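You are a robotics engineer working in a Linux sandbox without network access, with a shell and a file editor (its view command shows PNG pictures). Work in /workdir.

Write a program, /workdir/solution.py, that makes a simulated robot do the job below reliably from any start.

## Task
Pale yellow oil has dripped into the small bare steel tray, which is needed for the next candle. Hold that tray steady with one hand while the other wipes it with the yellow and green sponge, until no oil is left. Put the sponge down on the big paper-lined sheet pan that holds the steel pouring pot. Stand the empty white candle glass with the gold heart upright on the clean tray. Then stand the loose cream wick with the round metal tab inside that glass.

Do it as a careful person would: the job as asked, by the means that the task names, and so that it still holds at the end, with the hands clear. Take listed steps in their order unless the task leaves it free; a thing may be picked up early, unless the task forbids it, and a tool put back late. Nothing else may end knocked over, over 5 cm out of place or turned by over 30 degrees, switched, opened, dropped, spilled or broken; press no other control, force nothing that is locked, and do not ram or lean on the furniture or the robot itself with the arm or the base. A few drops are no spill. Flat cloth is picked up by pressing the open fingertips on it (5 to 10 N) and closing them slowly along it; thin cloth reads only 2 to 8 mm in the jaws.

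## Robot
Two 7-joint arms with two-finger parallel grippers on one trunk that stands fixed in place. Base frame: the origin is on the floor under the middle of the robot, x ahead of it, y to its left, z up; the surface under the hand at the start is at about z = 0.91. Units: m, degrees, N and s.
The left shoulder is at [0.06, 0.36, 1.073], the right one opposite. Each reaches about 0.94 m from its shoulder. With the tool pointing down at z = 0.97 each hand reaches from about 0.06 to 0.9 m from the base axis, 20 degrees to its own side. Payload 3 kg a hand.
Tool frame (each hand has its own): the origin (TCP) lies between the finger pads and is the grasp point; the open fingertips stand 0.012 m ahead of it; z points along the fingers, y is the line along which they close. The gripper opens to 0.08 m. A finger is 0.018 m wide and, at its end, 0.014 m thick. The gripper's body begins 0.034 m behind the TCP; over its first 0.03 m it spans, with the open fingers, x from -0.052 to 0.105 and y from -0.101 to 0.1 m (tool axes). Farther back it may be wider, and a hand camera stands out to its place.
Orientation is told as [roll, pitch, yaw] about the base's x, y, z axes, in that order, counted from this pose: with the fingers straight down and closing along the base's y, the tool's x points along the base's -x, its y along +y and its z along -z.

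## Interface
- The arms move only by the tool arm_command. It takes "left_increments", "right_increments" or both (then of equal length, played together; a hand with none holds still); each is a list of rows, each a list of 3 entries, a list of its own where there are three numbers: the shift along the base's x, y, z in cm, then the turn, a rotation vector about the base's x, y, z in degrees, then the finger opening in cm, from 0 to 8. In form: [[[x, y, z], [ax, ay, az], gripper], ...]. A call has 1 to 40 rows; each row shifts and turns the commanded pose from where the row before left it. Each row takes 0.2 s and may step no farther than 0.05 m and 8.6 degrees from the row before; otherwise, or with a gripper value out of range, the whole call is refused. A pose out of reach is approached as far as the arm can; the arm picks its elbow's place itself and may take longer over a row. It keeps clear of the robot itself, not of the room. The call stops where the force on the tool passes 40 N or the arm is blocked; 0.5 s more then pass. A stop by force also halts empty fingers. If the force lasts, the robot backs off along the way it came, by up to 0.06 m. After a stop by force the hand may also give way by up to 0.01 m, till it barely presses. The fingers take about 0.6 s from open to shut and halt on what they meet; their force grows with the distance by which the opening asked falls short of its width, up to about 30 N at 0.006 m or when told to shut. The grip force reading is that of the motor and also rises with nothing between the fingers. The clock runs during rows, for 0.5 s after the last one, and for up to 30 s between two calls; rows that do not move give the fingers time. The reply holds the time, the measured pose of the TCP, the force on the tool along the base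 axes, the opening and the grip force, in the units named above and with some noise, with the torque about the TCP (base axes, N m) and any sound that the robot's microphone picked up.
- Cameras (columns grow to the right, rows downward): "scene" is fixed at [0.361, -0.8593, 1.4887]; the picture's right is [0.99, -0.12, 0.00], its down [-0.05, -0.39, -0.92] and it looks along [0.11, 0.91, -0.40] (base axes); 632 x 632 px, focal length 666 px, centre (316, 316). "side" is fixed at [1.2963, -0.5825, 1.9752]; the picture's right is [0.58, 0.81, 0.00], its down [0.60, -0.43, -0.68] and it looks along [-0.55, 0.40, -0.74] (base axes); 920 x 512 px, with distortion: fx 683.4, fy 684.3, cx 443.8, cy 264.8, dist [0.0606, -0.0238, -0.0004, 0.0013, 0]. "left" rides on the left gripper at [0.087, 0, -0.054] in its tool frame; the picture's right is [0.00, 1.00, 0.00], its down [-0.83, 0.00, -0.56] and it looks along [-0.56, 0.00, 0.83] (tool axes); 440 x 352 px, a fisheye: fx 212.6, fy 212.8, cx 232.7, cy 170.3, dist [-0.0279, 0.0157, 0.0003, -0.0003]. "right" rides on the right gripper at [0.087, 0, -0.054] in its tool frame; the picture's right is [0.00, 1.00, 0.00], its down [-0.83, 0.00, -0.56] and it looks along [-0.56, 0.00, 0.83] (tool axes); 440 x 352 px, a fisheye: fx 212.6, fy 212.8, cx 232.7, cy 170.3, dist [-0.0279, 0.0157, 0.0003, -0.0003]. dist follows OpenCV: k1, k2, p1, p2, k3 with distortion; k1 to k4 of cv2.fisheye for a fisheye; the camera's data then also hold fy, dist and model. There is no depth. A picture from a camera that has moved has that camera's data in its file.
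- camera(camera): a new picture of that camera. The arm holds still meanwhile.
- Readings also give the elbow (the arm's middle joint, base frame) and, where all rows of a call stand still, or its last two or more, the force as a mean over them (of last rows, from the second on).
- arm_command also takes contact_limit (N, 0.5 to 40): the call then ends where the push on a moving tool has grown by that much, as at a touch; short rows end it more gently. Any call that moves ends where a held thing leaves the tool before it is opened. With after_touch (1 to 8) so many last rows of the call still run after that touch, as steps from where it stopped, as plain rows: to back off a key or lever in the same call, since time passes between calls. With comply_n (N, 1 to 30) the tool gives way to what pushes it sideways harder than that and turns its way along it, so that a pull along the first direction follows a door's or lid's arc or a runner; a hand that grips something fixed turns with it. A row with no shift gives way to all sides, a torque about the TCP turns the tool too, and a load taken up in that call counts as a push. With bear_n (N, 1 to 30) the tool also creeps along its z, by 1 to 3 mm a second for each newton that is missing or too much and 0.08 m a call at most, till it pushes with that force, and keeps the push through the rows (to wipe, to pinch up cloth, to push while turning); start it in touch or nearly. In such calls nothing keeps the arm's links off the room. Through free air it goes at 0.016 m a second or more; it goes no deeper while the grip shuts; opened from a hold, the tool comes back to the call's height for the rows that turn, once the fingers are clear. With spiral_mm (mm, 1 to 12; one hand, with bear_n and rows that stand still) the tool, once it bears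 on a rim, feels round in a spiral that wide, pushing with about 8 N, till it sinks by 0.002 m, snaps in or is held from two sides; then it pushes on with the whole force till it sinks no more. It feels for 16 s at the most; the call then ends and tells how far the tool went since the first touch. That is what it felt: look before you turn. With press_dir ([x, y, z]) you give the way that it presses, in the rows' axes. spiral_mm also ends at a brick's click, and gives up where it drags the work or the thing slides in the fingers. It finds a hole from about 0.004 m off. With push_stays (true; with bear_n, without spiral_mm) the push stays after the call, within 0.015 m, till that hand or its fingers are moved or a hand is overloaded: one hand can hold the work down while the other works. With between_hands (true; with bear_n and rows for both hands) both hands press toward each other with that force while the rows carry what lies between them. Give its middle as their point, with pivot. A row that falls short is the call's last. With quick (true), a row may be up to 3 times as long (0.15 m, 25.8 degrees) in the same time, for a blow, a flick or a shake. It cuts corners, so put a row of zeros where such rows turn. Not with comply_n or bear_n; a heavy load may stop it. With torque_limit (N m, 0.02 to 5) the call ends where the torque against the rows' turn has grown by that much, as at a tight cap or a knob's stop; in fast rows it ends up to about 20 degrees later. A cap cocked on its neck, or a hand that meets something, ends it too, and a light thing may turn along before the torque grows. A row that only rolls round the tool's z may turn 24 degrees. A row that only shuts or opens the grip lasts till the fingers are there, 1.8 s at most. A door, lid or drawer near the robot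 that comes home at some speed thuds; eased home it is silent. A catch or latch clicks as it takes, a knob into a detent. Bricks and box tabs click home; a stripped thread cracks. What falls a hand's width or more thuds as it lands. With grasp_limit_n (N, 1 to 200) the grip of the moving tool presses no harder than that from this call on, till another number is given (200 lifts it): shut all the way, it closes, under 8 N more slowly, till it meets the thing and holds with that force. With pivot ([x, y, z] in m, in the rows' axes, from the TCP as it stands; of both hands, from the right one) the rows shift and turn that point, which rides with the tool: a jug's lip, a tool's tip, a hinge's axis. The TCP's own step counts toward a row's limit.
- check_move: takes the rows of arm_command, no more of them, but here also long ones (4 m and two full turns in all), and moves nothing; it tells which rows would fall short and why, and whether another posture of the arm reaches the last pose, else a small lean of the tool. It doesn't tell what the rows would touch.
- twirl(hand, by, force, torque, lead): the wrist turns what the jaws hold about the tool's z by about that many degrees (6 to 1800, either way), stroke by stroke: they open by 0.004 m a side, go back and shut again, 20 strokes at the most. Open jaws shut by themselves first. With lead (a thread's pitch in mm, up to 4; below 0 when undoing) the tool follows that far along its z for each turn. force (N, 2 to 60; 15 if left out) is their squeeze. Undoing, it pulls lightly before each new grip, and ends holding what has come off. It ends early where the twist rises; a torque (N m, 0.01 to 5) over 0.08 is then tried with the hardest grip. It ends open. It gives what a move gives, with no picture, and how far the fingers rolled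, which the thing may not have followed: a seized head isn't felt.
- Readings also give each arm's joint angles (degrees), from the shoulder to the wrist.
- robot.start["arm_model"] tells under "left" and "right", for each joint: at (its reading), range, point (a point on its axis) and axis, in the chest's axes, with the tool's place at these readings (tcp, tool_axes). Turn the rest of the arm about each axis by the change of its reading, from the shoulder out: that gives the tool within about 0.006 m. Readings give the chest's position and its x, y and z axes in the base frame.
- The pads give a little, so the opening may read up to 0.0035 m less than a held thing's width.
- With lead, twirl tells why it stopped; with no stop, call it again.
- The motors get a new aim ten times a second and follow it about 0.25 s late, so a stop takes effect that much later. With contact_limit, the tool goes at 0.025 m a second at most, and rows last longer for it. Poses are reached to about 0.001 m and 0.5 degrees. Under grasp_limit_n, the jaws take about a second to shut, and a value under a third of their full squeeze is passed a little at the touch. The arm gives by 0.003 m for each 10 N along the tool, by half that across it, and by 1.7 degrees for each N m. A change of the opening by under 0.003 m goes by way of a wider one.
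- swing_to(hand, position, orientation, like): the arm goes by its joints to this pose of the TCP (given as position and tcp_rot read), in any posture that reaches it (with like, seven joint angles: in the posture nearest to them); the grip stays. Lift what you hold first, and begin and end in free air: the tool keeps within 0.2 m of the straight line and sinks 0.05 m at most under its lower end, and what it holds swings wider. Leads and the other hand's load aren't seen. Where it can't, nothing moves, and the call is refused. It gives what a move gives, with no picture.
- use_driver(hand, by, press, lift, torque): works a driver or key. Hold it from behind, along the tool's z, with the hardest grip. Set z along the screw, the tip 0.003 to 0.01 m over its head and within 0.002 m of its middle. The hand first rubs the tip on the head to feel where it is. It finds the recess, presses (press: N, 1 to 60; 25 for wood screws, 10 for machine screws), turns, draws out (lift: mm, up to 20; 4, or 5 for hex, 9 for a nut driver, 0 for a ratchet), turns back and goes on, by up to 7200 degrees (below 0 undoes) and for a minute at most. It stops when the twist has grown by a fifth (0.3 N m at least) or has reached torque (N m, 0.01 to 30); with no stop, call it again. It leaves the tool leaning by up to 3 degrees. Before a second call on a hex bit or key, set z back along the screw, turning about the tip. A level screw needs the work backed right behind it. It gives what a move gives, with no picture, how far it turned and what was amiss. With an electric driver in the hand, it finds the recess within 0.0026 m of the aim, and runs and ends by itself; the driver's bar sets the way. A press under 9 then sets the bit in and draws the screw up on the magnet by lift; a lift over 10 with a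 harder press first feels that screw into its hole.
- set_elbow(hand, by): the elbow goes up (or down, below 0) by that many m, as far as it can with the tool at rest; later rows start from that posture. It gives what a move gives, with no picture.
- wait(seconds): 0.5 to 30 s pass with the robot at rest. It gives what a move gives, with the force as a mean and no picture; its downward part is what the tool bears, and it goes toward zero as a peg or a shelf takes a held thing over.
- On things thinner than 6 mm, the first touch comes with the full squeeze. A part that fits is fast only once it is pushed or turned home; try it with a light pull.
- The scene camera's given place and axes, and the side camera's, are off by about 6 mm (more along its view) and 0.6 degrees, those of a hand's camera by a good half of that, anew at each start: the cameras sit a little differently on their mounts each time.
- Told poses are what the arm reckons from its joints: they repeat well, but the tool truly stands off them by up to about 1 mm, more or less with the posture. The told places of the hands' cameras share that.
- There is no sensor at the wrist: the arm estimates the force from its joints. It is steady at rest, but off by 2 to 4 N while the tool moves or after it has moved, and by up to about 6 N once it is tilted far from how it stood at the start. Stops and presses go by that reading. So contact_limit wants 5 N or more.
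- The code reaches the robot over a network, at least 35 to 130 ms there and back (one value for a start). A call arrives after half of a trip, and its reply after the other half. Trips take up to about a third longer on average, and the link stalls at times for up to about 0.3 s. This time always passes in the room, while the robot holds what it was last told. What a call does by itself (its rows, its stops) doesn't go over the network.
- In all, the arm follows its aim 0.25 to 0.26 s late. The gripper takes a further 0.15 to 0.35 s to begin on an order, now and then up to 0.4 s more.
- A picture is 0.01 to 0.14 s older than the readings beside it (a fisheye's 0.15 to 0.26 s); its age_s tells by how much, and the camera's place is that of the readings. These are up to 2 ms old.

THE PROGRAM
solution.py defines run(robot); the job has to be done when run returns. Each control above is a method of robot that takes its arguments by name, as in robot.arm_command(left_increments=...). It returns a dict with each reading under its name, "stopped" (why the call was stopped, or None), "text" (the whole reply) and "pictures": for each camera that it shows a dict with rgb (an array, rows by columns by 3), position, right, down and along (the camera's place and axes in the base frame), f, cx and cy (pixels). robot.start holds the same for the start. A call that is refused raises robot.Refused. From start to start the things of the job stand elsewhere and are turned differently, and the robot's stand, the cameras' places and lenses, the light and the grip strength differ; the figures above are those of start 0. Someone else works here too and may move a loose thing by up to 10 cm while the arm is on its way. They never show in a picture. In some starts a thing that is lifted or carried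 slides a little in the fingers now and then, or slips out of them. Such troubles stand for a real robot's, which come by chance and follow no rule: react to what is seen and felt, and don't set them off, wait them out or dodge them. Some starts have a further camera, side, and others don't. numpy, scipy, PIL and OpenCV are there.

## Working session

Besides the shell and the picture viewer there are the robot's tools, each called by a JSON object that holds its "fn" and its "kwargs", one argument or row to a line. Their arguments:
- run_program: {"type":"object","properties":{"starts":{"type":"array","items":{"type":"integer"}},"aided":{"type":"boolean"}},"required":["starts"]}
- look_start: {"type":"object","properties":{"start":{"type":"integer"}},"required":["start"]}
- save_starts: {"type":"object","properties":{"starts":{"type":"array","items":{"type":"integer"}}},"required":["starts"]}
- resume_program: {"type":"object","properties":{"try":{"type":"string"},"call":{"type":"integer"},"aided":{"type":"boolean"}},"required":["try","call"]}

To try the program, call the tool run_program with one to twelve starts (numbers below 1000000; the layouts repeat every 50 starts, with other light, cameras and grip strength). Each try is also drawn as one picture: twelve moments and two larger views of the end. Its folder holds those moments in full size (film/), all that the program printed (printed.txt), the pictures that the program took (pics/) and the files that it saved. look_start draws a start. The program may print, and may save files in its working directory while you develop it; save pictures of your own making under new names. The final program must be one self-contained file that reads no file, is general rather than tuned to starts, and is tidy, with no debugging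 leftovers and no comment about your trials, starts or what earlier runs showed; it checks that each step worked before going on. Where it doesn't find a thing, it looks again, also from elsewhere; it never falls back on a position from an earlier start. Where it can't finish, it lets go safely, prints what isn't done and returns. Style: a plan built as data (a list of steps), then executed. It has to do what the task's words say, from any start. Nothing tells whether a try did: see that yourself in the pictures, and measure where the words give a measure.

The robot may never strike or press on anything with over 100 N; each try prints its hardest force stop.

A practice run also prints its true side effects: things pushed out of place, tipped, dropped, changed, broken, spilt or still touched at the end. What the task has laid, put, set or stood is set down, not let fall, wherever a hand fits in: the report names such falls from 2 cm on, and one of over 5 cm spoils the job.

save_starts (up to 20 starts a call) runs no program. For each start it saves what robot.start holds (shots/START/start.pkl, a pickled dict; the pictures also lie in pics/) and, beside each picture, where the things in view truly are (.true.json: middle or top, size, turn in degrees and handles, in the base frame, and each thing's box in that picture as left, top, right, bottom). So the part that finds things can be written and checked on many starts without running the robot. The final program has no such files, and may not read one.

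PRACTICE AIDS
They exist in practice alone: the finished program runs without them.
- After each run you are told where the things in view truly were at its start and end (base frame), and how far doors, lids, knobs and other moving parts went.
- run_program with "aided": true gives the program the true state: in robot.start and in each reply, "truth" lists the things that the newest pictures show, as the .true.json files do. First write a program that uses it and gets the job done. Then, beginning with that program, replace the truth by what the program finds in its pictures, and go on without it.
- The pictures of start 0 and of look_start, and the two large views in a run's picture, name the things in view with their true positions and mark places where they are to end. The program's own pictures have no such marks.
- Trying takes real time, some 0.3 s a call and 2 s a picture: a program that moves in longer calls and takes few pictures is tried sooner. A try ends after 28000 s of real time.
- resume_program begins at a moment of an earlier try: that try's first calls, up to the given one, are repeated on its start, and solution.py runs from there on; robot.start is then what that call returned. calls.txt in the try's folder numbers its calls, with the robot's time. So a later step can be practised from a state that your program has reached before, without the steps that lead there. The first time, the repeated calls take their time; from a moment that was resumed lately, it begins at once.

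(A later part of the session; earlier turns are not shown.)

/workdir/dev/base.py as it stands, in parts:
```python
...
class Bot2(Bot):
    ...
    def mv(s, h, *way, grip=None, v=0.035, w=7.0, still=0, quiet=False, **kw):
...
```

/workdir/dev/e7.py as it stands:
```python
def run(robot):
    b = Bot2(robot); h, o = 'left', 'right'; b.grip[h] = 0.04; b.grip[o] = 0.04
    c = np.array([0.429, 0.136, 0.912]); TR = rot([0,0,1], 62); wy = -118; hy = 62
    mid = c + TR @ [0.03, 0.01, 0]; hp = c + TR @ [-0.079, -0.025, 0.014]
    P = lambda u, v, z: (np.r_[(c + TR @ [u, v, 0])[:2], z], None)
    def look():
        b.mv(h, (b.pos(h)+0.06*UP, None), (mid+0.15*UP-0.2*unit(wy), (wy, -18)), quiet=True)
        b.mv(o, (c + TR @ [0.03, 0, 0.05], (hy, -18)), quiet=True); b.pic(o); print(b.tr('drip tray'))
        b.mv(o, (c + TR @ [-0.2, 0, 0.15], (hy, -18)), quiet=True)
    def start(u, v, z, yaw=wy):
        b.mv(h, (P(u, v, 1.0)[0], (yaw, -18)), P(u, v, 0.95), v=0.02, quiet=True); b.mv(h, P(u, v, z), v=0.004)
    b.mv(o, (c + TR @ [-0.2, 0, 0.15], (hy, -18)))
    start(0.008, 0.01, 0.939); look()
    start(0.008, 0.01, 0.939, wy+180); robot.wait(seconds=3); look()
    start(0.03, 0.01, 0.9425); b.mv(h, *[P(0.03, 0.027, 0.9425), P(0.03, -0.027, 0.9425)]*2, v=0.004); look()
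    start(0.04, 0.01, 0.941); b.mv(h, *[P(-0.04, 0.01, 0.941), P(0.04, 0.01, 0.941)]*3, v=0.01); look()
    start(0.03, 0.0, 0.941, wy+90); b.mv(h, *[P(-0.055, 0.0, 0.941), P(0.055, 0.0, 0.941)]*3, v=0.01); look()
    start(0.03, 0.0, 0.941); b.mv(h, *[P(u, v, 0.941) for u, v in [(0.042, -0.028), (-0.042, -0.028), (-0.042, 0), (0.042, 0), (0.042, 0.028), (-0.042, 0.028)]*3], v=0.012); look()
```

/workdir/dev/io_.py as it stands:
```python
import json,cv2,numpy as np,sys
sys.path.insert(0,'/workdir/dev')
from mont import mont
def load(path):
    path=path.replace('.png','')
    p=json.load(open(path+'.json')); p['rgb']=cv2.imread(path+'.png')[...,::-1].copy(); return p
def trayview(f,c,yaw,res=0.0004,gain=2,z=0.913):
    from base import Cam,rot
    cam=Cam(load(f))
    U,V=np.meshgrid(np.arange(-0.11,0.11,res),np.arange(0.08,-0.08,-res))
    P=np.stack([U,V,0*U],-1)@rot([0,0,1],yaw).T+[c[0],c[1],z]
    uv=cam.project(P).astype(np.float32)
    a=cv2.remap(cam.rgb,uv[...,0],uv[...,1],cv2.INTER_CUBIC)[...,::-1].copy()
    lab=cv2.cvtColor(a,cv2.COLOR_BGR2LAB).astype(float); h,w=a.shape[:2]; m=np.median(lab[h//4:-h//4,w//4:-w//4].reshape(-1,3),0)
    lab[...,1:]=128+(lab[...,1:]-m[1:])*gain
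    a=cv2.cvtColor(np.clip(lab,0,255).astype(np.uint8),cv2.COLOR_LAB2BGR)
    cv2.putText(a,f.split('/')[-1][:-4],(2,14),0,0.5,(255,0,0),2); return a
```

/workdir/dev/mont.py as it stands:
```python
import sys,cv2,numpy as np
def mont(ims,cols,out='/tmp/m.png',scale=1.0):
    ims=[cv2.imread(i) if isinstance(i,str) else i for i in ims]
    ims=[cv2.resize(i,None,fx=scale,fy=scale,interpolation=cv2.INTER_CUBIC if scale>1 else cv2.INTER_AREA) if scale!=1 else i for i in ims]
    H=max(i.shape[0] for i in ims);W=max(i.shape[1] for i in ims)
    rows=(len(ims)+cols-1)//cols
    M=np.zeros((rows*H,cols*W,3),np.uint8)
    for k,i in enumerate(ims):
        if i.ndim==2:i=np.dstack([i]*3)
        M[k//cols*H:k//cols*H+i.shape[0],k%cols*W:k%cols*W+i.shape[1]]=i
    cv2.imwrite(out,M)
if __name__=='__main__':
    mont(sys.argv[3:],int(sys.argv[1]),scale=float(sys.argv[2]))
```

View /tmp/m.png

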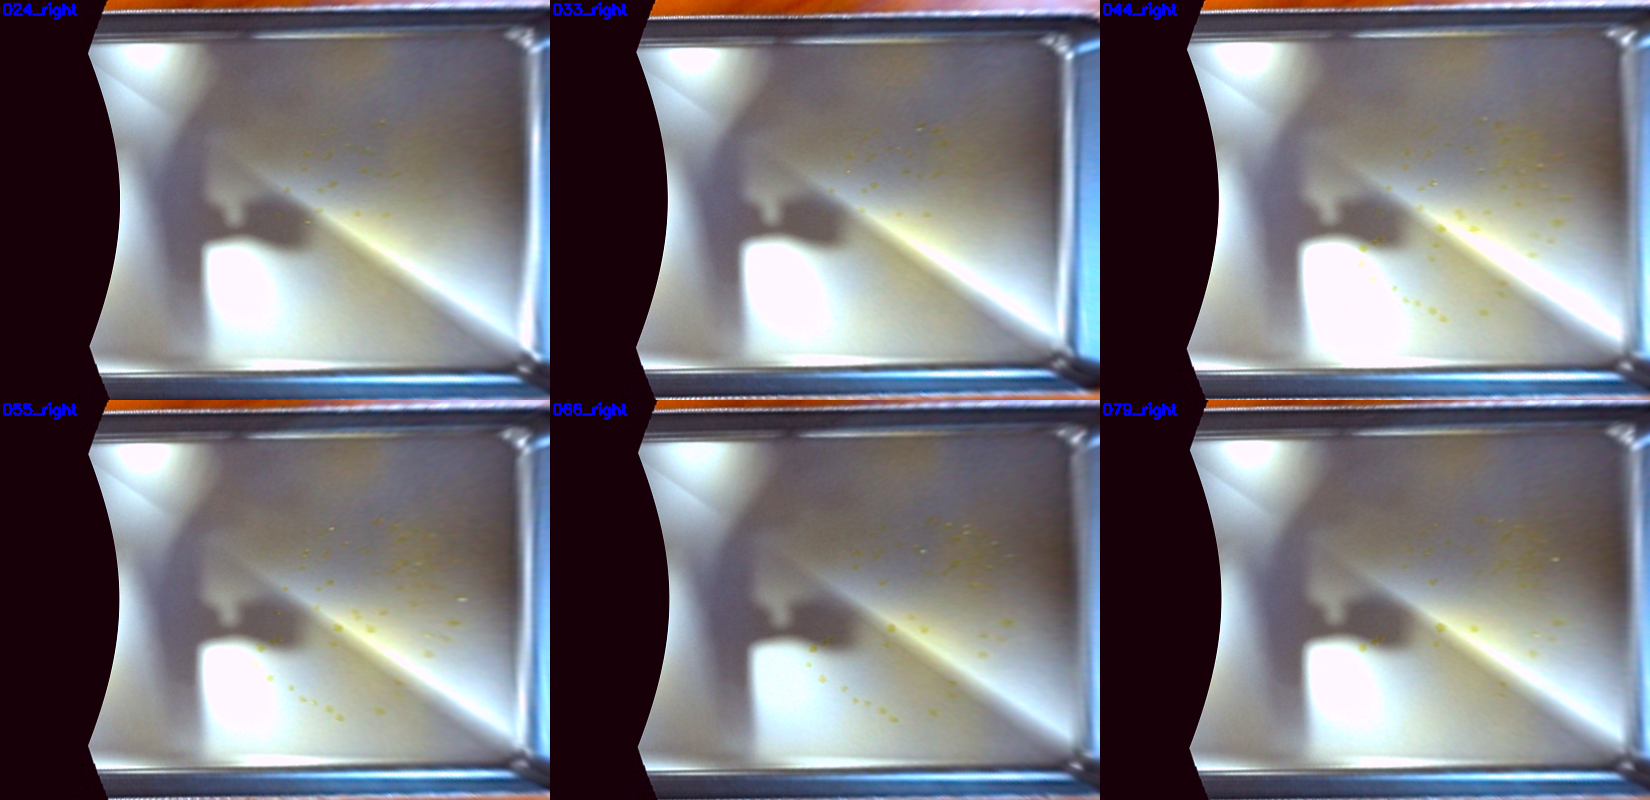

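```bash
cd /workdir; python3 - <<'E'
s=open('dev/e7.py').read()
s=s[:s.index("    start(0.008, 0.01, 0.939); look()")]+'''
    for k, (z, v, n) in enumerate([(0.940, 0.02, 6), (0.940, 0.02, 6), (0.936, 0.02, 6), (0.936, 0.04, 12), (0.938, 0.005, 2), (0.943, 0.02, 6)]):
        start(0.03, 0.0, z)
        b.mv(h, *[P(u, w, z) for u, w in [(0.042, -0.028), (-0.042, -0.028), (-0.042, 0), (0.042, 0), (0.042, 0.028), (-0.042, 0.028)]*n], v=v); look()
'''
open('dev/e8.py','w').write(s)
E
cat dev/base.py dev/wplan.py dev/e8.py > solution.py; tail -1 runs/010_start16/calls.txt
```

```text
59 159.9 s arm_command
```

{"fn": "resume_program", "kwargs": {
  "try": "010_start16",
  "call": 59,
  "aided": true
}}

```text
start 16: the program ran to its end; ended at 428 s after 62 calls; force stops 0; side effects: sponge is still touched; picture: runs/011_start16/film.png
truly, at the start (base frame, m): sponge middle [0.348, -0.085, 0.926]; drip tray middle [0.429, 0.136, 0.915], turned 62.0 degrees; front sheet pan top [0.735, -0.074, 0.912], turned -91.0 degrees; candle glass middle [0.716, -0.009, 0.956], turned -91.0 degrees; drip tray top [0.426, 0.137, 0.912], turned 62.0 degrees; tabbed wick middle [0.749, -0.077, 0.918], turned -91.0 degrees; kitchen scale tare button middle [0.594, 0.465, 0.929], slid to -0.0 (shut 0.0, open 0.002); stirring stick middle [0.74, -0.244, 0.914], turned -3.0 degrees; stirring stick middle [0.738, -0.193, 0.914], turned -2.0 degrees; kitchen scale middle [0.68, 0.52, 0.919], turned -90.0 degrees; candle glass middle [0.718, 0.093, 0.956], turned -91.0 degrees; beaker middle [0.838, -0.243, 0.947], turned 95.0 degrees; beaker middle [0.834, -0.186, 0.947], turned 95.0 degrees; sheet pan middle [0.735, -0.074, 0.923], turned -91.0 degrees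; curled label strip middle [0.632, 0.031, 0.927], turned -91.0 degrees; parchment liner middle [0.743, -0.074, 0.914], its own corners [[0.59, 0.137, 0.913], [0.585, -0.281, 0.913], [0.889, -0.263, 0.932], [0.893, 0.111, 0.93]], 100% lying open
truly, at the end (base frame, m): sponge middle [0.527, 0.342, 1.048]; drip tray middle [0.429, 0.135, 0.915], turned 62.0 degrees; front sheet pan top [0.735, -0.074, 0.912], turned -91.0 degrees; candle glass middle [0.716, -0.009, 0.956], turned -91.0 degrees; drip tray top [0.426, 0.137, 0.912], turned 62.0 degrees; tabbed wick middle [0.749, -0.077, 0.918], turned -91.0 degrees; kitchen scale tare button middle [0.594, 0.465, 0.929], slid to -0.0 (shut 0.0, open 0.002); label drawer middle [0.487, 0.28, 0.829], slid to 0.0 (shut 0.0, open 0.3); kitchen scale middle [0.68, 0.52, 0.919], turned -90.0 degrees; curled label strip middle [0.632, 0.031, 0.927], turned -91.0 degrees; candle glass middle [0.718, 0.093, 0.956], turned -91.0 degrees; probe thermometer middle [0.6, 0.76, 0.917], turned -90.0 degrees; sheet pan middle [0.735, -0.074, 0.923], turned -91.0 degrees; pouring pot middle [0.819, 0.03, 0.972], turned 89.0 degrees; parchment liner middle [0.743, -0.074, 0.914], its own corners [[0.59, 0.137, 0.913], [0.585, -0.281, 0.913], [0.889, -0.263, 0.932], [0.893, 0.111, 0.93]], 100% lying open; dial middle [0.9, 0.55, 0.958], turned to 0.0 degrees (shut 0.0, open 355.0)
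truly, parts that move: kitchen scale tare button slides from 0 (shut) to 2 (open) mm: -0 at the start, -0 to -0 on the way, -0 at the end; tool drawer slides from 0 (shut) to 300 (open) mm: 0 at the start, 0 to 0 on the way, 0 at the end; dial turns from 0 (shut) to 355 (open) degrees: 0 at the start, 0 to 0 on the way, 0 at the end; label drawer slides from 0 (shut) to 300 (open) mm: 0 at the start, 0 to 0 on the way, 0 at the end
6 q [34.0, -6.5, -11.5, 147.4, 24.7, 43.4, -114.3] 
l t 196.7 [0.3834, 0.1147, 0.9397] [0.1, -17.9, -117.8] err 0.0029 F [-0.1, 2.3, 5.2] w 0.042 6.8 q [38.8, -11.5, -6.1, 154.1, 27.1, 38.9, -106.4] 
{'name': 'drip tray', 'centre': [0.429, 0.136, 0.915], 'size': [0.2, 0.14, 0.011], 'yaw': 62.0, 'tilt': 0, 'foot_top_z': [0.91, 0.921]}
l t 208.2 [0.443, 0.1625, 0.9422] [-0.1, -18.1, -117.9] err 0.0022 F [-1.6, -0.1, 4.2] w 0.0418 6.6 q [33.5, -6.6, -11.1, 147.4, 24.6, 43.6, -114.1] 
l t 239.7 [0.3836, 0.1147, 0.9404] [0.0, -17.9, -117.7] err 0.0028 F [-0.5, 3.0, 2.1] w 0.042 6.4 q [41.5, -11.7, -8.9, 154.1, 26.1, 38.8, -105.6] 
{'name': 'drip tray', 'centre': [0.429, 0.136, 0.915], 'size': [0.2, 0.14, 0.011], 'yaw': 62.0, 'tilt': 0, 'foot_top_z': [0.91, 0.921]}
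l t 251.6 [0.4435, 0.1627, 0.9388] [0.1, -18.0, -118.2] err 0.0028 F [-2.4, -0.1, 6.1] w 0.042 6.9 q [36.1, -6.2, -13.7, 147.5, 24.6, 42.9, -114.5] 
l t 283.0 [0.3834, 0.115, 0.936] [0.1, -17.9, -118.2] err 0.0032 F [1.0, 2.5, 4.5] w 0.042 6.7 q [41.0, -11.0, -8.4, 154.2, 26.8, 38.3, -106.8] 
{'name': 'drip tray', 'centre': [0.429, 0.136, 0.915], 'size': [0.2, 0.14, 0.011], 'yaw': 62.0, 'tilt': 0, 'foot_top_z': [0.91, 0.921]}
l t 295.1 [0.4437, 0.1624, 0.9389] [0.0, -18.0, -117.8] err 0.003 F [-0.9, 1.0, 5.1] w 0.042 6.9 q [37.5, -6.2, -15.0, 147.5, 24.5, 42.8, -114.0] 
l t 331.1 [0.3865, 0.1134, 0.9357] [0.0, -17.9, -117.7] err 0.0024 F [0.8, 3.5, 4.5] w 0.042 6.3 q [43.4, -10.5, -10.7, 153.6, 26.3, 38.1, -106.0] 
{'name': 'drip tray', 'centre': [0.429, 0.135, 0.915], 'size': [0.2, 0.14, 0.011], 'yaw': 62.0, 'tilt': 0, 'foot_top_z': [0.91, 0.921]}
l t 343.9 [0.4434, 0.1621, 0.9387] [0.0, -18.1, -118.4] err 0.0009 F [-2.2, 0.7, 5.1] w 0.042 7.4 q [40.3, -6.3, -17.8, 147.4, 24.0, 43.0, -114.1] 
l t 377.0 [0.3856, 0.1118, 0.9384] [-0.1, -18.0, -118.3] err 0.0011 F [0.4, 2.3, 2.2] w 0.042 6.7 q [44.4, -10.8, -11.7, 153.4, 25.8, 38.7, -106.0] 
{'name': 'drip tray', 'centre': [0.429, 0.135, 0.915], 'size': [0.2, 0.14, 0.011], 'yaw': 62.0, 'tilt': 0, 'foot_top_z': [0.91, 0.921]}
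l t 389.1 [0.4431, 0.1629, 0.9429] [0.0, -18.1, -118.0] err 0.0004 F [-1.3, -0.8, 3.6] w 0.0418 6.7 q [40.8, -6.9, -18.5, 147.4, 23.4, 43.4, -113.3] 
l t 420.7 [0.3832, 0.1145, 0.943] [0.0, -17.9, -117.9] err 0.0028 F [-1.0, -0.4, 0.6] w 0.0418 6.5 q [45.6, -12.2, -13.2, 154.0, 24.5, 39.0, -104.5] 
{'name': 'drip tray', 'centre': [0.429, 0.135, 0.915], 'size': [0.2, 0.14, 0.011], 'yaw': 62.0, 'tilt': 0, 'foot_top_z': [0.91, 0.921]}
```

```bash
cd /workdir/runs/011_start16; python3 - <<'E'
import sys,glob; sys.path.insert(0,'/workdir/dev')
from io_ import *
fs=sorted(glob.glob('pics/*right.png')); print(fs)
ims=[trayview(f,(0.429,0.136),62,gain=3) for f in fs[-6:]]
mont(ims,3)
E
```

```text
['pics/095_right.png', 'pics/107_right.png', 'pics/120_right.png', 'pics/134_right.png', 'pics/146_right.png', 'pics/158_right.png']
```

View /tmp/m.png

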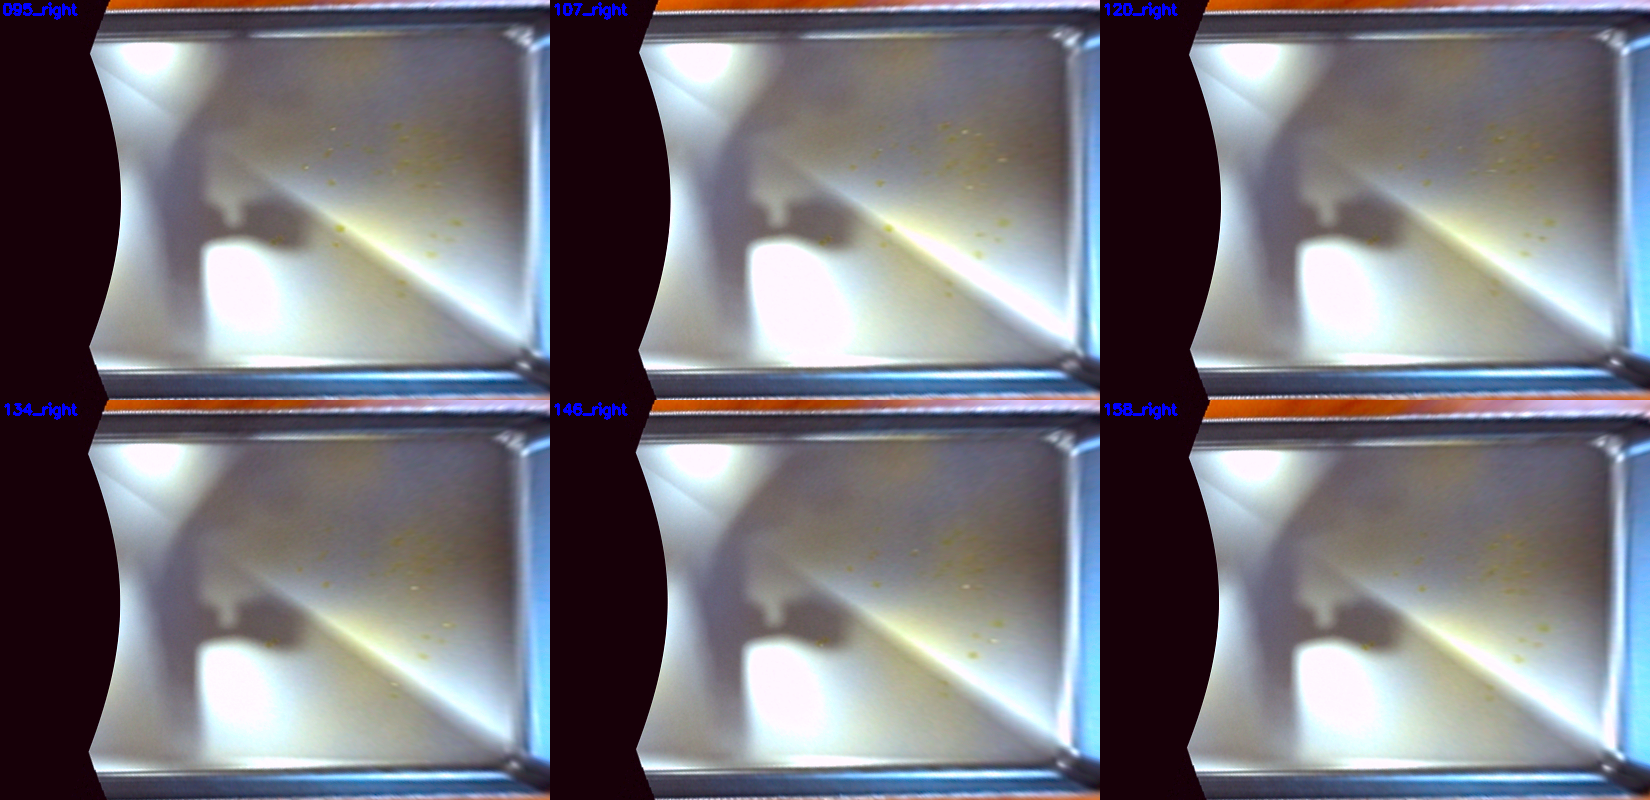

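```bash
cd /workdir; python3 - <<'E'
s=open('dev/e7.py').read()
s=s[:s.index("    start(0.008, 0.01, 0.939); look()")]+'''
    z = 0.938
    start(0.03, 0.0, z)
    b.mv(h, *[P((0.044, 0.0)[i % 2], w, z) for i, w in enumerate(np.linspace(-0.028, 0.03, 24))], v=0.023)
    b.mv(h, *[P(u, (0.03, -0.015)[i % 2], z) for i, u in enumerate(np.linspace(0.0, 0.044, 20))], v=0.023); look()
    start(0.044, 0.015, z)
    b.mv(h, *[P(u, w, zz) for u, w in [(0.044, 0.02), (0.03, 0.0), (0.044, -0.01), (0.015, 0.015)] for zz in (0.955, 0.934, 0.934, 0.955)], v=0.01); look()
'''
open('dev/e8.py','w').write(s)
E
cat dev/base.py dev/wplan.py dev/e8.py > solution.py
```

```text
(no output)
```

{"fn": "resume_program", "kwargs": {
  "try": "010_start16",
  "call": 59,
  "aided": true
}}

```text
start 16: the program ran to its end; ended at 212 s after 17 calls; force stops 0; side effects: sponge is still touched; picture: runs/012_start16/film.png
truly, at the start (base frame, m): sponge middle [0.348, -0.085, 0.926]; drip tray middle [0.429, 0.136, 0.915], turned 62.0 degrees; front sheet pan top [0.735, -0.074, 0.912], turned -91.0 degrees; candle glass middle [0.716, -0.009, 0.956], turned -91.0 degrees; drip tray top [0.426, 0.137, 0.912], turned 62.0 degrees; tabbed wick middle [0.749, -0.077, 0.918], turned -91.0 degrees; kitchen scale tare button middle [0.594, 0.465, 0.929], slid to -0.0 (shut 0.0, open 0.002); stirring stick middle [0.74, -0.244, 0.914], turned -3.0 degrees; stirring stick middle [0.738, -0.193, 0.914], turned -2.0 degrees; kitchen scale middle [0.68, 0.52, 0.919], turned -90.0 degrees; candle glass middle [0.718, 0.093, 0.956], turned -91.0 degrees; beaker middle [0.838, -0.243, 0.947], turned 95.0 degrees; beaker middle [0.834, -0.186, 0.947], turned 95.0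 degrees; sheet pan middle [0.735, -0.074, 0.923], turned -91.0 degrees; curled label strip middle [0.632, 0.031, 0.927], turned -91.0 degrees; parchment liner middle [0.743, -0.074, 0.914], its own corners [[0.59, 0.137, 0.913], [0.585, -0.281, 0.913], [0.889, -0.263, 0.932], [0.893, 0.111, 0.93]], 100% lying open
truly, at the end (base frame, m): sponge middle [0.528, 0.343, 1.048]; drip tray middle [0.429, 0.136, 0.915], turned 62.0 degrees; front sheet pan top [0.735, -0.074, 0.912], turned -91.0 degrees; candle glass middle [0.716, -0.009, 0.956], turned -91.0 degrees; drip tray top [0.426, 0.137, 0.912], turned 62.0 degrees; tabbed wick middle [0.749, -0.077, 0.918], turned -91.0 degrees; kitchen scale tare button middle [0.594, 0.465, 0.929], slid to -0.0 (shut 0.0, open 0.002); label drawer middle [0.487, 0.28, 0.829], slid to 0.0 (shut 0.0, open 0.3); kitchen scale middle [0.68, 0.52, 0.919], turned -90.0 degrees; curled label strip middle [0.632, 0.031, 0.927], turned -91.0 degrees; candle glass middle [0.718, 0.093, 0.956], turned -91.0 degrees; probe thermometer middle [0.6, 0.76, 0.917], turned -90.0 degrees; sheet pan middle [0.735, -0.074, 0.923], turned -91.0 degrees; pouring pot middle [0.819, 0.03, 0.972], turned 89.0 degrees; parchment liner middle [0.743, -0.074, 0.914], its own corners [[0.59, 0.137, 0.913], [0.585, -0.281, 0.913], [0.889, -0.263, 0.932], [0.893, 0.111, 0.93]], 100% lying open; dial middle [0.9, 0.55, 0.958], turned to 0.0 degrees (shut 0.0, open 355.0)
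truly, parts that move: kitchen scale tare button slides from 0 (shut) to 2 (open) mm: -0 at the start, -0 to -0 on the way, -0 at the end; dial turns from 0 (shut) to 355 (open) degrees: 0 at the start, 0 to 0 on the way, 0 at the end; label drawer slides from 0 (shut) to 300 (open) mm: 0 at the start, 0 to 0 on the way, 0 at the end
r t 160.7 [0.3358, -0.0407, 1.0631] [0.1, -17.7, 61.8] err 0.0013 F [1.1, 0.2, 1.8] w 0.04 0.1 q [28.3, -31.3, 20.2, 154.0, 23.2, 40.6, -30.3] 
l t 165.2 [0.4431, 0.1618, 0.9404] [0.2, -18.0, -118.2] err 0.0025 F [-0.8, 0.2, 4.0] w 0.042 6.2 q [34.0, -6.3, -11.5, 147.5, 24.9, 43.1, -114.5] 
l t 175.9 [0.4038, 0.1514, 0.9383] [0.2, -17.9, -117.8] err 0.0019 F [2.3, 2.6, 3.8] w 0.042 6.5 q [36.9, -11.4, -10.6, 153.7, 24.9, 40.5, -110.7] 
l t 184.3 [0.4617, 0.1685, 0.9375] [-0.1, -18.1, -117.9] err 0.0015 F [-4.1, 0.8, 5.2] w 0.042 6.3 q [33.0, -3.4, -12.2, 144.4, 25.1, 44.2, -115.9] 
{'name': 'drip tray', 'centre': [0.429, 0.136, 0.915], 'size': [0.2, 0.14, 0.011], 'yaw': 62.0, 'tilt': 0, 'foot_top_z': [0.91, 0.921]}
l t 195.4 [0.4365, 0.1824, 0.94] [0.1, -18.0, -118.3] err 0.0021 F [-2.0, -1.1, 5.5] w 0.042 6.7 q [34.7, -8.6, -14.5, 149.8, 23.2, 43.3, -115.6] 
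l t 203.8 [0.4222, 0.156, 0.9525] [-0.1, -18.0, -118.2] err 0.0026 F [-3.2, -0.4, -2.0] w 0.0415 5.6 q [35.3, -10.8, -11.1, 150.3, 23.2, 44.0, -111.0] 
{'name': 'drip tray', 'centre': [0.429, 0.136, 0.915], 'size': [0.2, 0.14, 0.011], 'yaw': 62.0, 'tilt': 0, 'foot_top_z': [0.91, 0.921]}
```

```bash
cd /workdir/runs/012_start16; python3 - <<'E'
import sys,glob; sys.path.insert(0,'/workdir/dev')
from io_ import *
fs=sorted(glob.glob('pics/*right.png')); print(fs)
ims=[trayview(f,(0.429,0.136),62,gain=3) for f in ['../010_start16/pics/079_right.png']+fs[-2:]]
mont(ims,3)
E
```

```text
['pics/093_right.png', 'pics/102_right.png']
```

View /tmp/m.png

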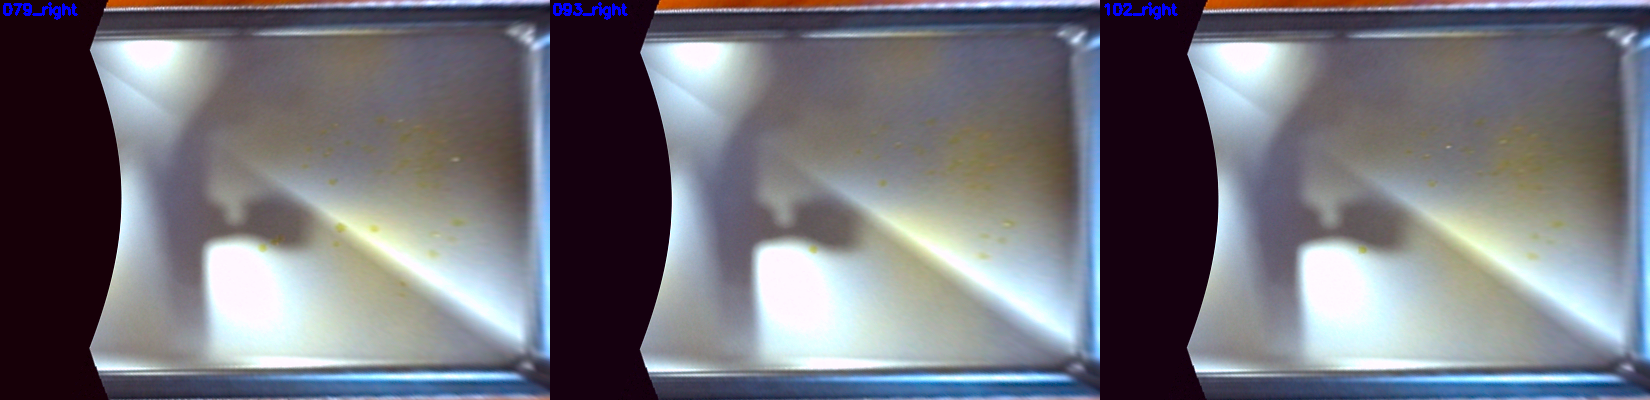

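```bash
cd /workdir; ls; ls dev; cat dev/base.py; cat dev/wplan.py
```

```text
dev
pics
runs
shots
solution.py
start0
summ.py
base.py
e1.py
e2.py
e3.py
e4.py
e5.py
e6.py
e7.py
e8.py
io_.py
kin.py
mont.py
wplan.py
import math
import numpy as np
import cv2
from scipy.spatial.transform import Rotation as Rot

DOWN = np.diag([-1.0, 1.0, -1.0])
def rot(axis, deg):
    a = np.asarray(axis, float)
    return Rot.from_rotvec(a / np.linalg.norm(a) * math.radians(deg)).as_matrix()
def tool(yaw=0.0, pitch=0.0, roll=0.0):
    return Rot.from_euler('xyz', [roll, pitch, yaw], degrees=True).as_matrix() @ DOWN

class Cam:
    def __init__(s, p):
        s.rgb = p.get('rgb'); s.pos = np.array(p['position'], float)
        s.R = np.array([p['right'], p['down'], p['along']], float)
        s.f = np.array([p['f'], p.get('fy', p['f'])]); s.c = np.array([p['cx'], p['cy']])
        s.model = p.get('model'); s.k = np.array(p.get('dist', [0]*5), float)
    def project(s, P):
        q = (np.asarray(P, float) - s.pos) @ s.R.T
        if s.model == 'fisheye':
            r = np.hypot(q[..., 0], q[..., 1]) + 1e-12
            t = np.arctan2(r, q[..., 2]); t2 = t*t; k = s.k
            d = t*(1+t2*(k[0]+t2*(k[1]+t2*(k[2]+t2*k[3]))))
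            return q[..., :2]*(d/r)[..., None]*s.f + s.c
        x = q[..., 0]/q[..., 2]; y = q[..., 1]/q[..., 2]; r2 = x*x+y*y; k = s.k
        g = 1+r2*(k[0]+r2*(k[1]+r2*k[4]))
        return np.stack([x*g+2*k[2]*x*y+k[3]*(r2+2*x*x), y*g+k[2]*(r2+2*y*y)+2*k[3]*x*y], -1)*s.f+s.c
    def ray(s, uv):
        m = (np.asarray(uv, float)-s.c)/s.f
        if s.model == 'fisheye':
            d = np.hypot(m[..., 0], m[..., 1])+1e-12; t = d.copy(); k = s.k
            for _ in range(8):
                t2 = t*t; t = d/(1+t2*(k[0]+t2*(k[1]+t2*(k[2]+t2*k[3]))))
            q = np.concatenate([m*(np.sin(t)/d)[..., None], np.cos(t)[..., None]], -1)
        else:
            u = cv2.undistortPoints(m.reshape(-1,1,2), np.eye(3), s.k).reshape(m.shape)
            q = np.concatenate([u, np.ones(u.shape[:-1]+(1,))], -1); q /= np.linalg.norm(q, axis=-1, keepdims=True)
        return q @ s.R
    def plane(s, uv, z):
        d = s.ray(uv); return s.pos + d*((z-s.pos[2])/d[..., 2])[..., None]
    def ortho(s, x0, x1, y0, y1, z, res):
        X, Y = np.meshgrid(np.arange(x0, x1, res), np.arange(y0, y1, res), indexing='ij')
        uv = s.project(np.stack([X, Y, np.full_like(X, z)], -1)).astype(np.float32)
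        return cv2.remap(s.rgb, uv[..., 0], uv[..., 1], cv2.INTER_CUBIC)

class Bot:
    def __init__(s, robot):
        s.r = robot; s.last = robot.start; s.n = 0
        s.grip = {h: min(0.08, robot.start[h+'_grip_width']+0.0002) for h in ('left', 'right')}
    def pos(s, h): return np.array(s.last[h+'_position'], float)
    def R(s, h):
        r, p, y = s.last[h+'_tcp_rot']; return tool(y, p, r)
    def rows(s, h, p, R, grip, n=None, v=0.04, w=8.0):
        dp = np.zeros(3) if p is None else np.asarray(p)-s.pos(h)
        dr = np.zeros(3) if R is None else np.degrees(Rot.from_matrix(R @ s.R(h).T).as_rotvec())
        m = max(1, math.ceil(np.linalg.norm(dp)/v), math.ceil(np.linalg.norm(dr)/w))
        if grip is not None: s.grip[h] = grip
        n = max(n or 1, m)
        return [[(dp*100/n).tolist(), (dr/n).tolist(), s.grip[h]*100]]*n
    def go(s, h, p=None, R=None, grip=None, v=0.04, w=8.0, n=None, **kw):
        rows = s.rows(h, p, R, grip, n, v, w)
        for i in range(0, len(rows), 40):
            s.last = s.r.arm_command(**{h+'_increments': rows[i:i+40]}, **kw)
        s.say(h, p); return s.last
    def say(s, h, p=None):
        L = s.last
        print(h[0], 't', L['time_s'], L[h+'_position'], L[h+'_tcp_rot'], 'err', None if p is None else round(float(np.linalg.norm(s.pos(h)-p)), 4), 'F', L[h+'_wrist_force'], 'w', L[h+'_grip_width'], L[h+'_finger_force'], 'q', L[h+'_joint angles'], L['stopped'] or '')
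    def pic(s, c):
        r = s.r.camera(camera=c); s.lastpic = r
        return Cam(r['pictures'][c])
def thing(T, name):
    return [t for t in T if t['name'] == name and 'centre' in t]

class Bot2(Bot):
    def __init__(s, robot):
        super().__init__(robot)
        s.yaw = {h: robot.start[h+'_tcp_rot'][2] for h in ('left', 'right')}
    def ang(s, h):
        r, p, y = s.last[h+'_tcp_rot']
        s.yaw[h] += (y - s.yaw[h] + 180) % 360 - 180
        return np.array([s.yaw[h], p, r])
    def mv(s, h, *way, grip=None, v=0.035, w=7.0, still=0, quiet=False, **kw):
        p, a = s.pos(h), s.ang(h)
        if grip is not None: s.grip[h] = grip
        rows = []
        for q, b in way:
            q = p if q is None else np.array(q, float)
            b = a if b is None else np.r_[b, 0, 0][:3].astype(float)
            n = max(1, math.ceil(np.linalg.norm(q-p)/v), math.ceil(np.linalg.norm(b-a)/w))
            for i in range(n):
                R0, R1 = tool(*(a+(b-a)*i/n)), tool(*(a+(b-a)*(i+1)/n))
                rows.append([((q-p)*100/n).tolist(), np.degrees(Rot.from_matrix(R1@R0.T).as_rotvec()).tolist(), s.grip[h]*100])
            p, a = q, b
        rows += [[[0,0,0],[0,0,0],s.grip[h]*100]]*still
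        for i in range(0, len(rows), 40):
            s.last = s.r.arm_command(**{h+'_increments': rows[i:i+40]}, **kw)
            if s.last['stopped']: break
        if not s.last['stopped']: s.yaw[h] = a[0]
        if not quiet: s.say(h, p)
        if 'sound' in s.last['text']: print([l for l in s.last['text'].split('\n') if 'sound' in l])
        return s.last
    def tr(s, name, near=None):
        t = thing(s.last['truth'], name)
        if near is not None: t.sort(key=lambda t: np.linalg.norm(np.array(t['centre'][:2])-near[:2]))
        return t[0] if t else None
def unit(d): return np.array([math.cos(math.radians(d)), math.sin(math.radians(d)), 0.0])
UP = np.array([0, 0, 1.0])
SHOULDER = {'left': np.array([0.06, 0.36, 1.073]), 'right': np.array([0.06, -0.36, 1.073])}
HAND = np.array([[0, y, z, r] for y in np.linspace(-0.078, 0.078, 7) for z, r in ((-0.058, 0.025), (-0.08, 0.03))]
    + [[-0.038, 0, -0.053, 0.02], [-0.038, 0, -0.072, 0.02], [0.094, 0, -0.064, 0.02], [0.06, 0, -0.085, 0.012],
       [0, 0.05, -0.125, 0.035], [0, -0.05, -0.125, 0.035]] + [[0, 0, z, 0.05] for z in (-0.125, -0.17, -0.215, -0.26)])
def arm_balls(h, p, R, w):
    loc = np.vstack([HAND] + [[0, s*(w/2+d), z, r] for s in (-1, 1) for d, z, r in ((0.007, 0.003, 0.01), (0.015, -0.02, 0.013))])
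    z = R[:, 2]; top = p - 0.207*z; S = SHOULDER[h]; E = S + [0, 0, 0.33]
    for _ in range(3):
        d = E - top; d -= z*(d@z); W = top + 0.088*d/np.linalg.norm(d)
        e = W - S; L = min(np.linalg.norm(e), 0.718); e = e/np.linalg.norm(e)
        a = (0.327**2 - 0.393**2 + L*L)/(2*L); n = UP - e*e[2]
        E = S + a*e + math.sqrt(max(0.327**2-a*a, 0))*n/np.linalg.norm(n)
    fore = [[*(W + t*(E-W)), 0.075] for t in (0, 0.15, 0.3, 0.5)]
    return np.vstack([np.c_[p + loc[:, :3] @ R.T, loc[:, 3]], fore])
def gap(A, B):
    return float((np.linalg.norm(A[:, None, :3]-B[None, :, :3], axis=-1) - A[:, None, 3] - B[None, :, 3]).min())
FLOOR = np.array([0.088, 0.059])

SIDE = {'left': 1, 'right': -1}
OTHER = {'left': 'right', 'right': 'left'}
def fit_yaw(h, p, yaw):
    d = p - SHOULDER[h]; mid = math.degrees(math.atan2(d[1], d[0])) - 45*SIDE[h]
    y = mid + (yaw - mid + 180) % 360 - 180
    return y if abs(y - mid) < 140 else None
def plan_wipe(c, yaw, oil, hands=('right', 'left'), tilt=-18, HW=0.04):
    T = rot([0, 0, 1], yaw); best = None
    for h in hands:
      for k in range(4):
        wy = fit_yaw(h, c, yaw + 90*k)
        if wy is None: continue
        half = np.array([0.045, 0.03] if k % 2 == 0 else [0.03, 0.045])
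        spread = np.array([0.012, 0.02] if k % 2 == 0 else [0.02, 0.012])
        mid = oil
        lo = np.clip(mid-spread, half-FLOOR, FLOOR-half); hi = np.clip(mid+spread, half-FLOOR, FLOOR-half)
        Rw = tool(wy, tilt)
        A = np.vstack([arm_balls(h, c + T @ [u, v, 0.02], Rw, 0.045) for u in (lo[0], hi[0]) for v in (lo[1], hi[1])])
        for hy in range(0, 360, 15):
            y = fit_yaw(OTHER[h], c, yaw + hy)
            if y is None: continue
            ey = unit(hy+90)[:2]; ex = unit(hy)[:2]
            tips = np.array([s*(HW/2+d)*ey + e*0.009*ex for s in (-1, 1) for d in (0, 0.014) for e in (-1, 1)])
            room = FLOOR - np.abs(tips).max(0)
            for a, b in [(a, b) for a in (-1, -0.5, 0, 0.5, 1) for b in (-1, 0, 1) if max(abs(a), abs(b)) == 1]:
                q = room*[a, b]
                d = np.maximum(lo-half-(q+tips), (q+tips)-hi-half).max(1).min()
                if d < 0.004: continue
                B = arm_balls(OTHER[h], c + T @ [*q, 0.014], tool(y, -18), HW)
                g = gap(A, B)
                if best is None or g > best[0]: best = (g, h, wy, lo, hi, y, q, d)
    return best
```

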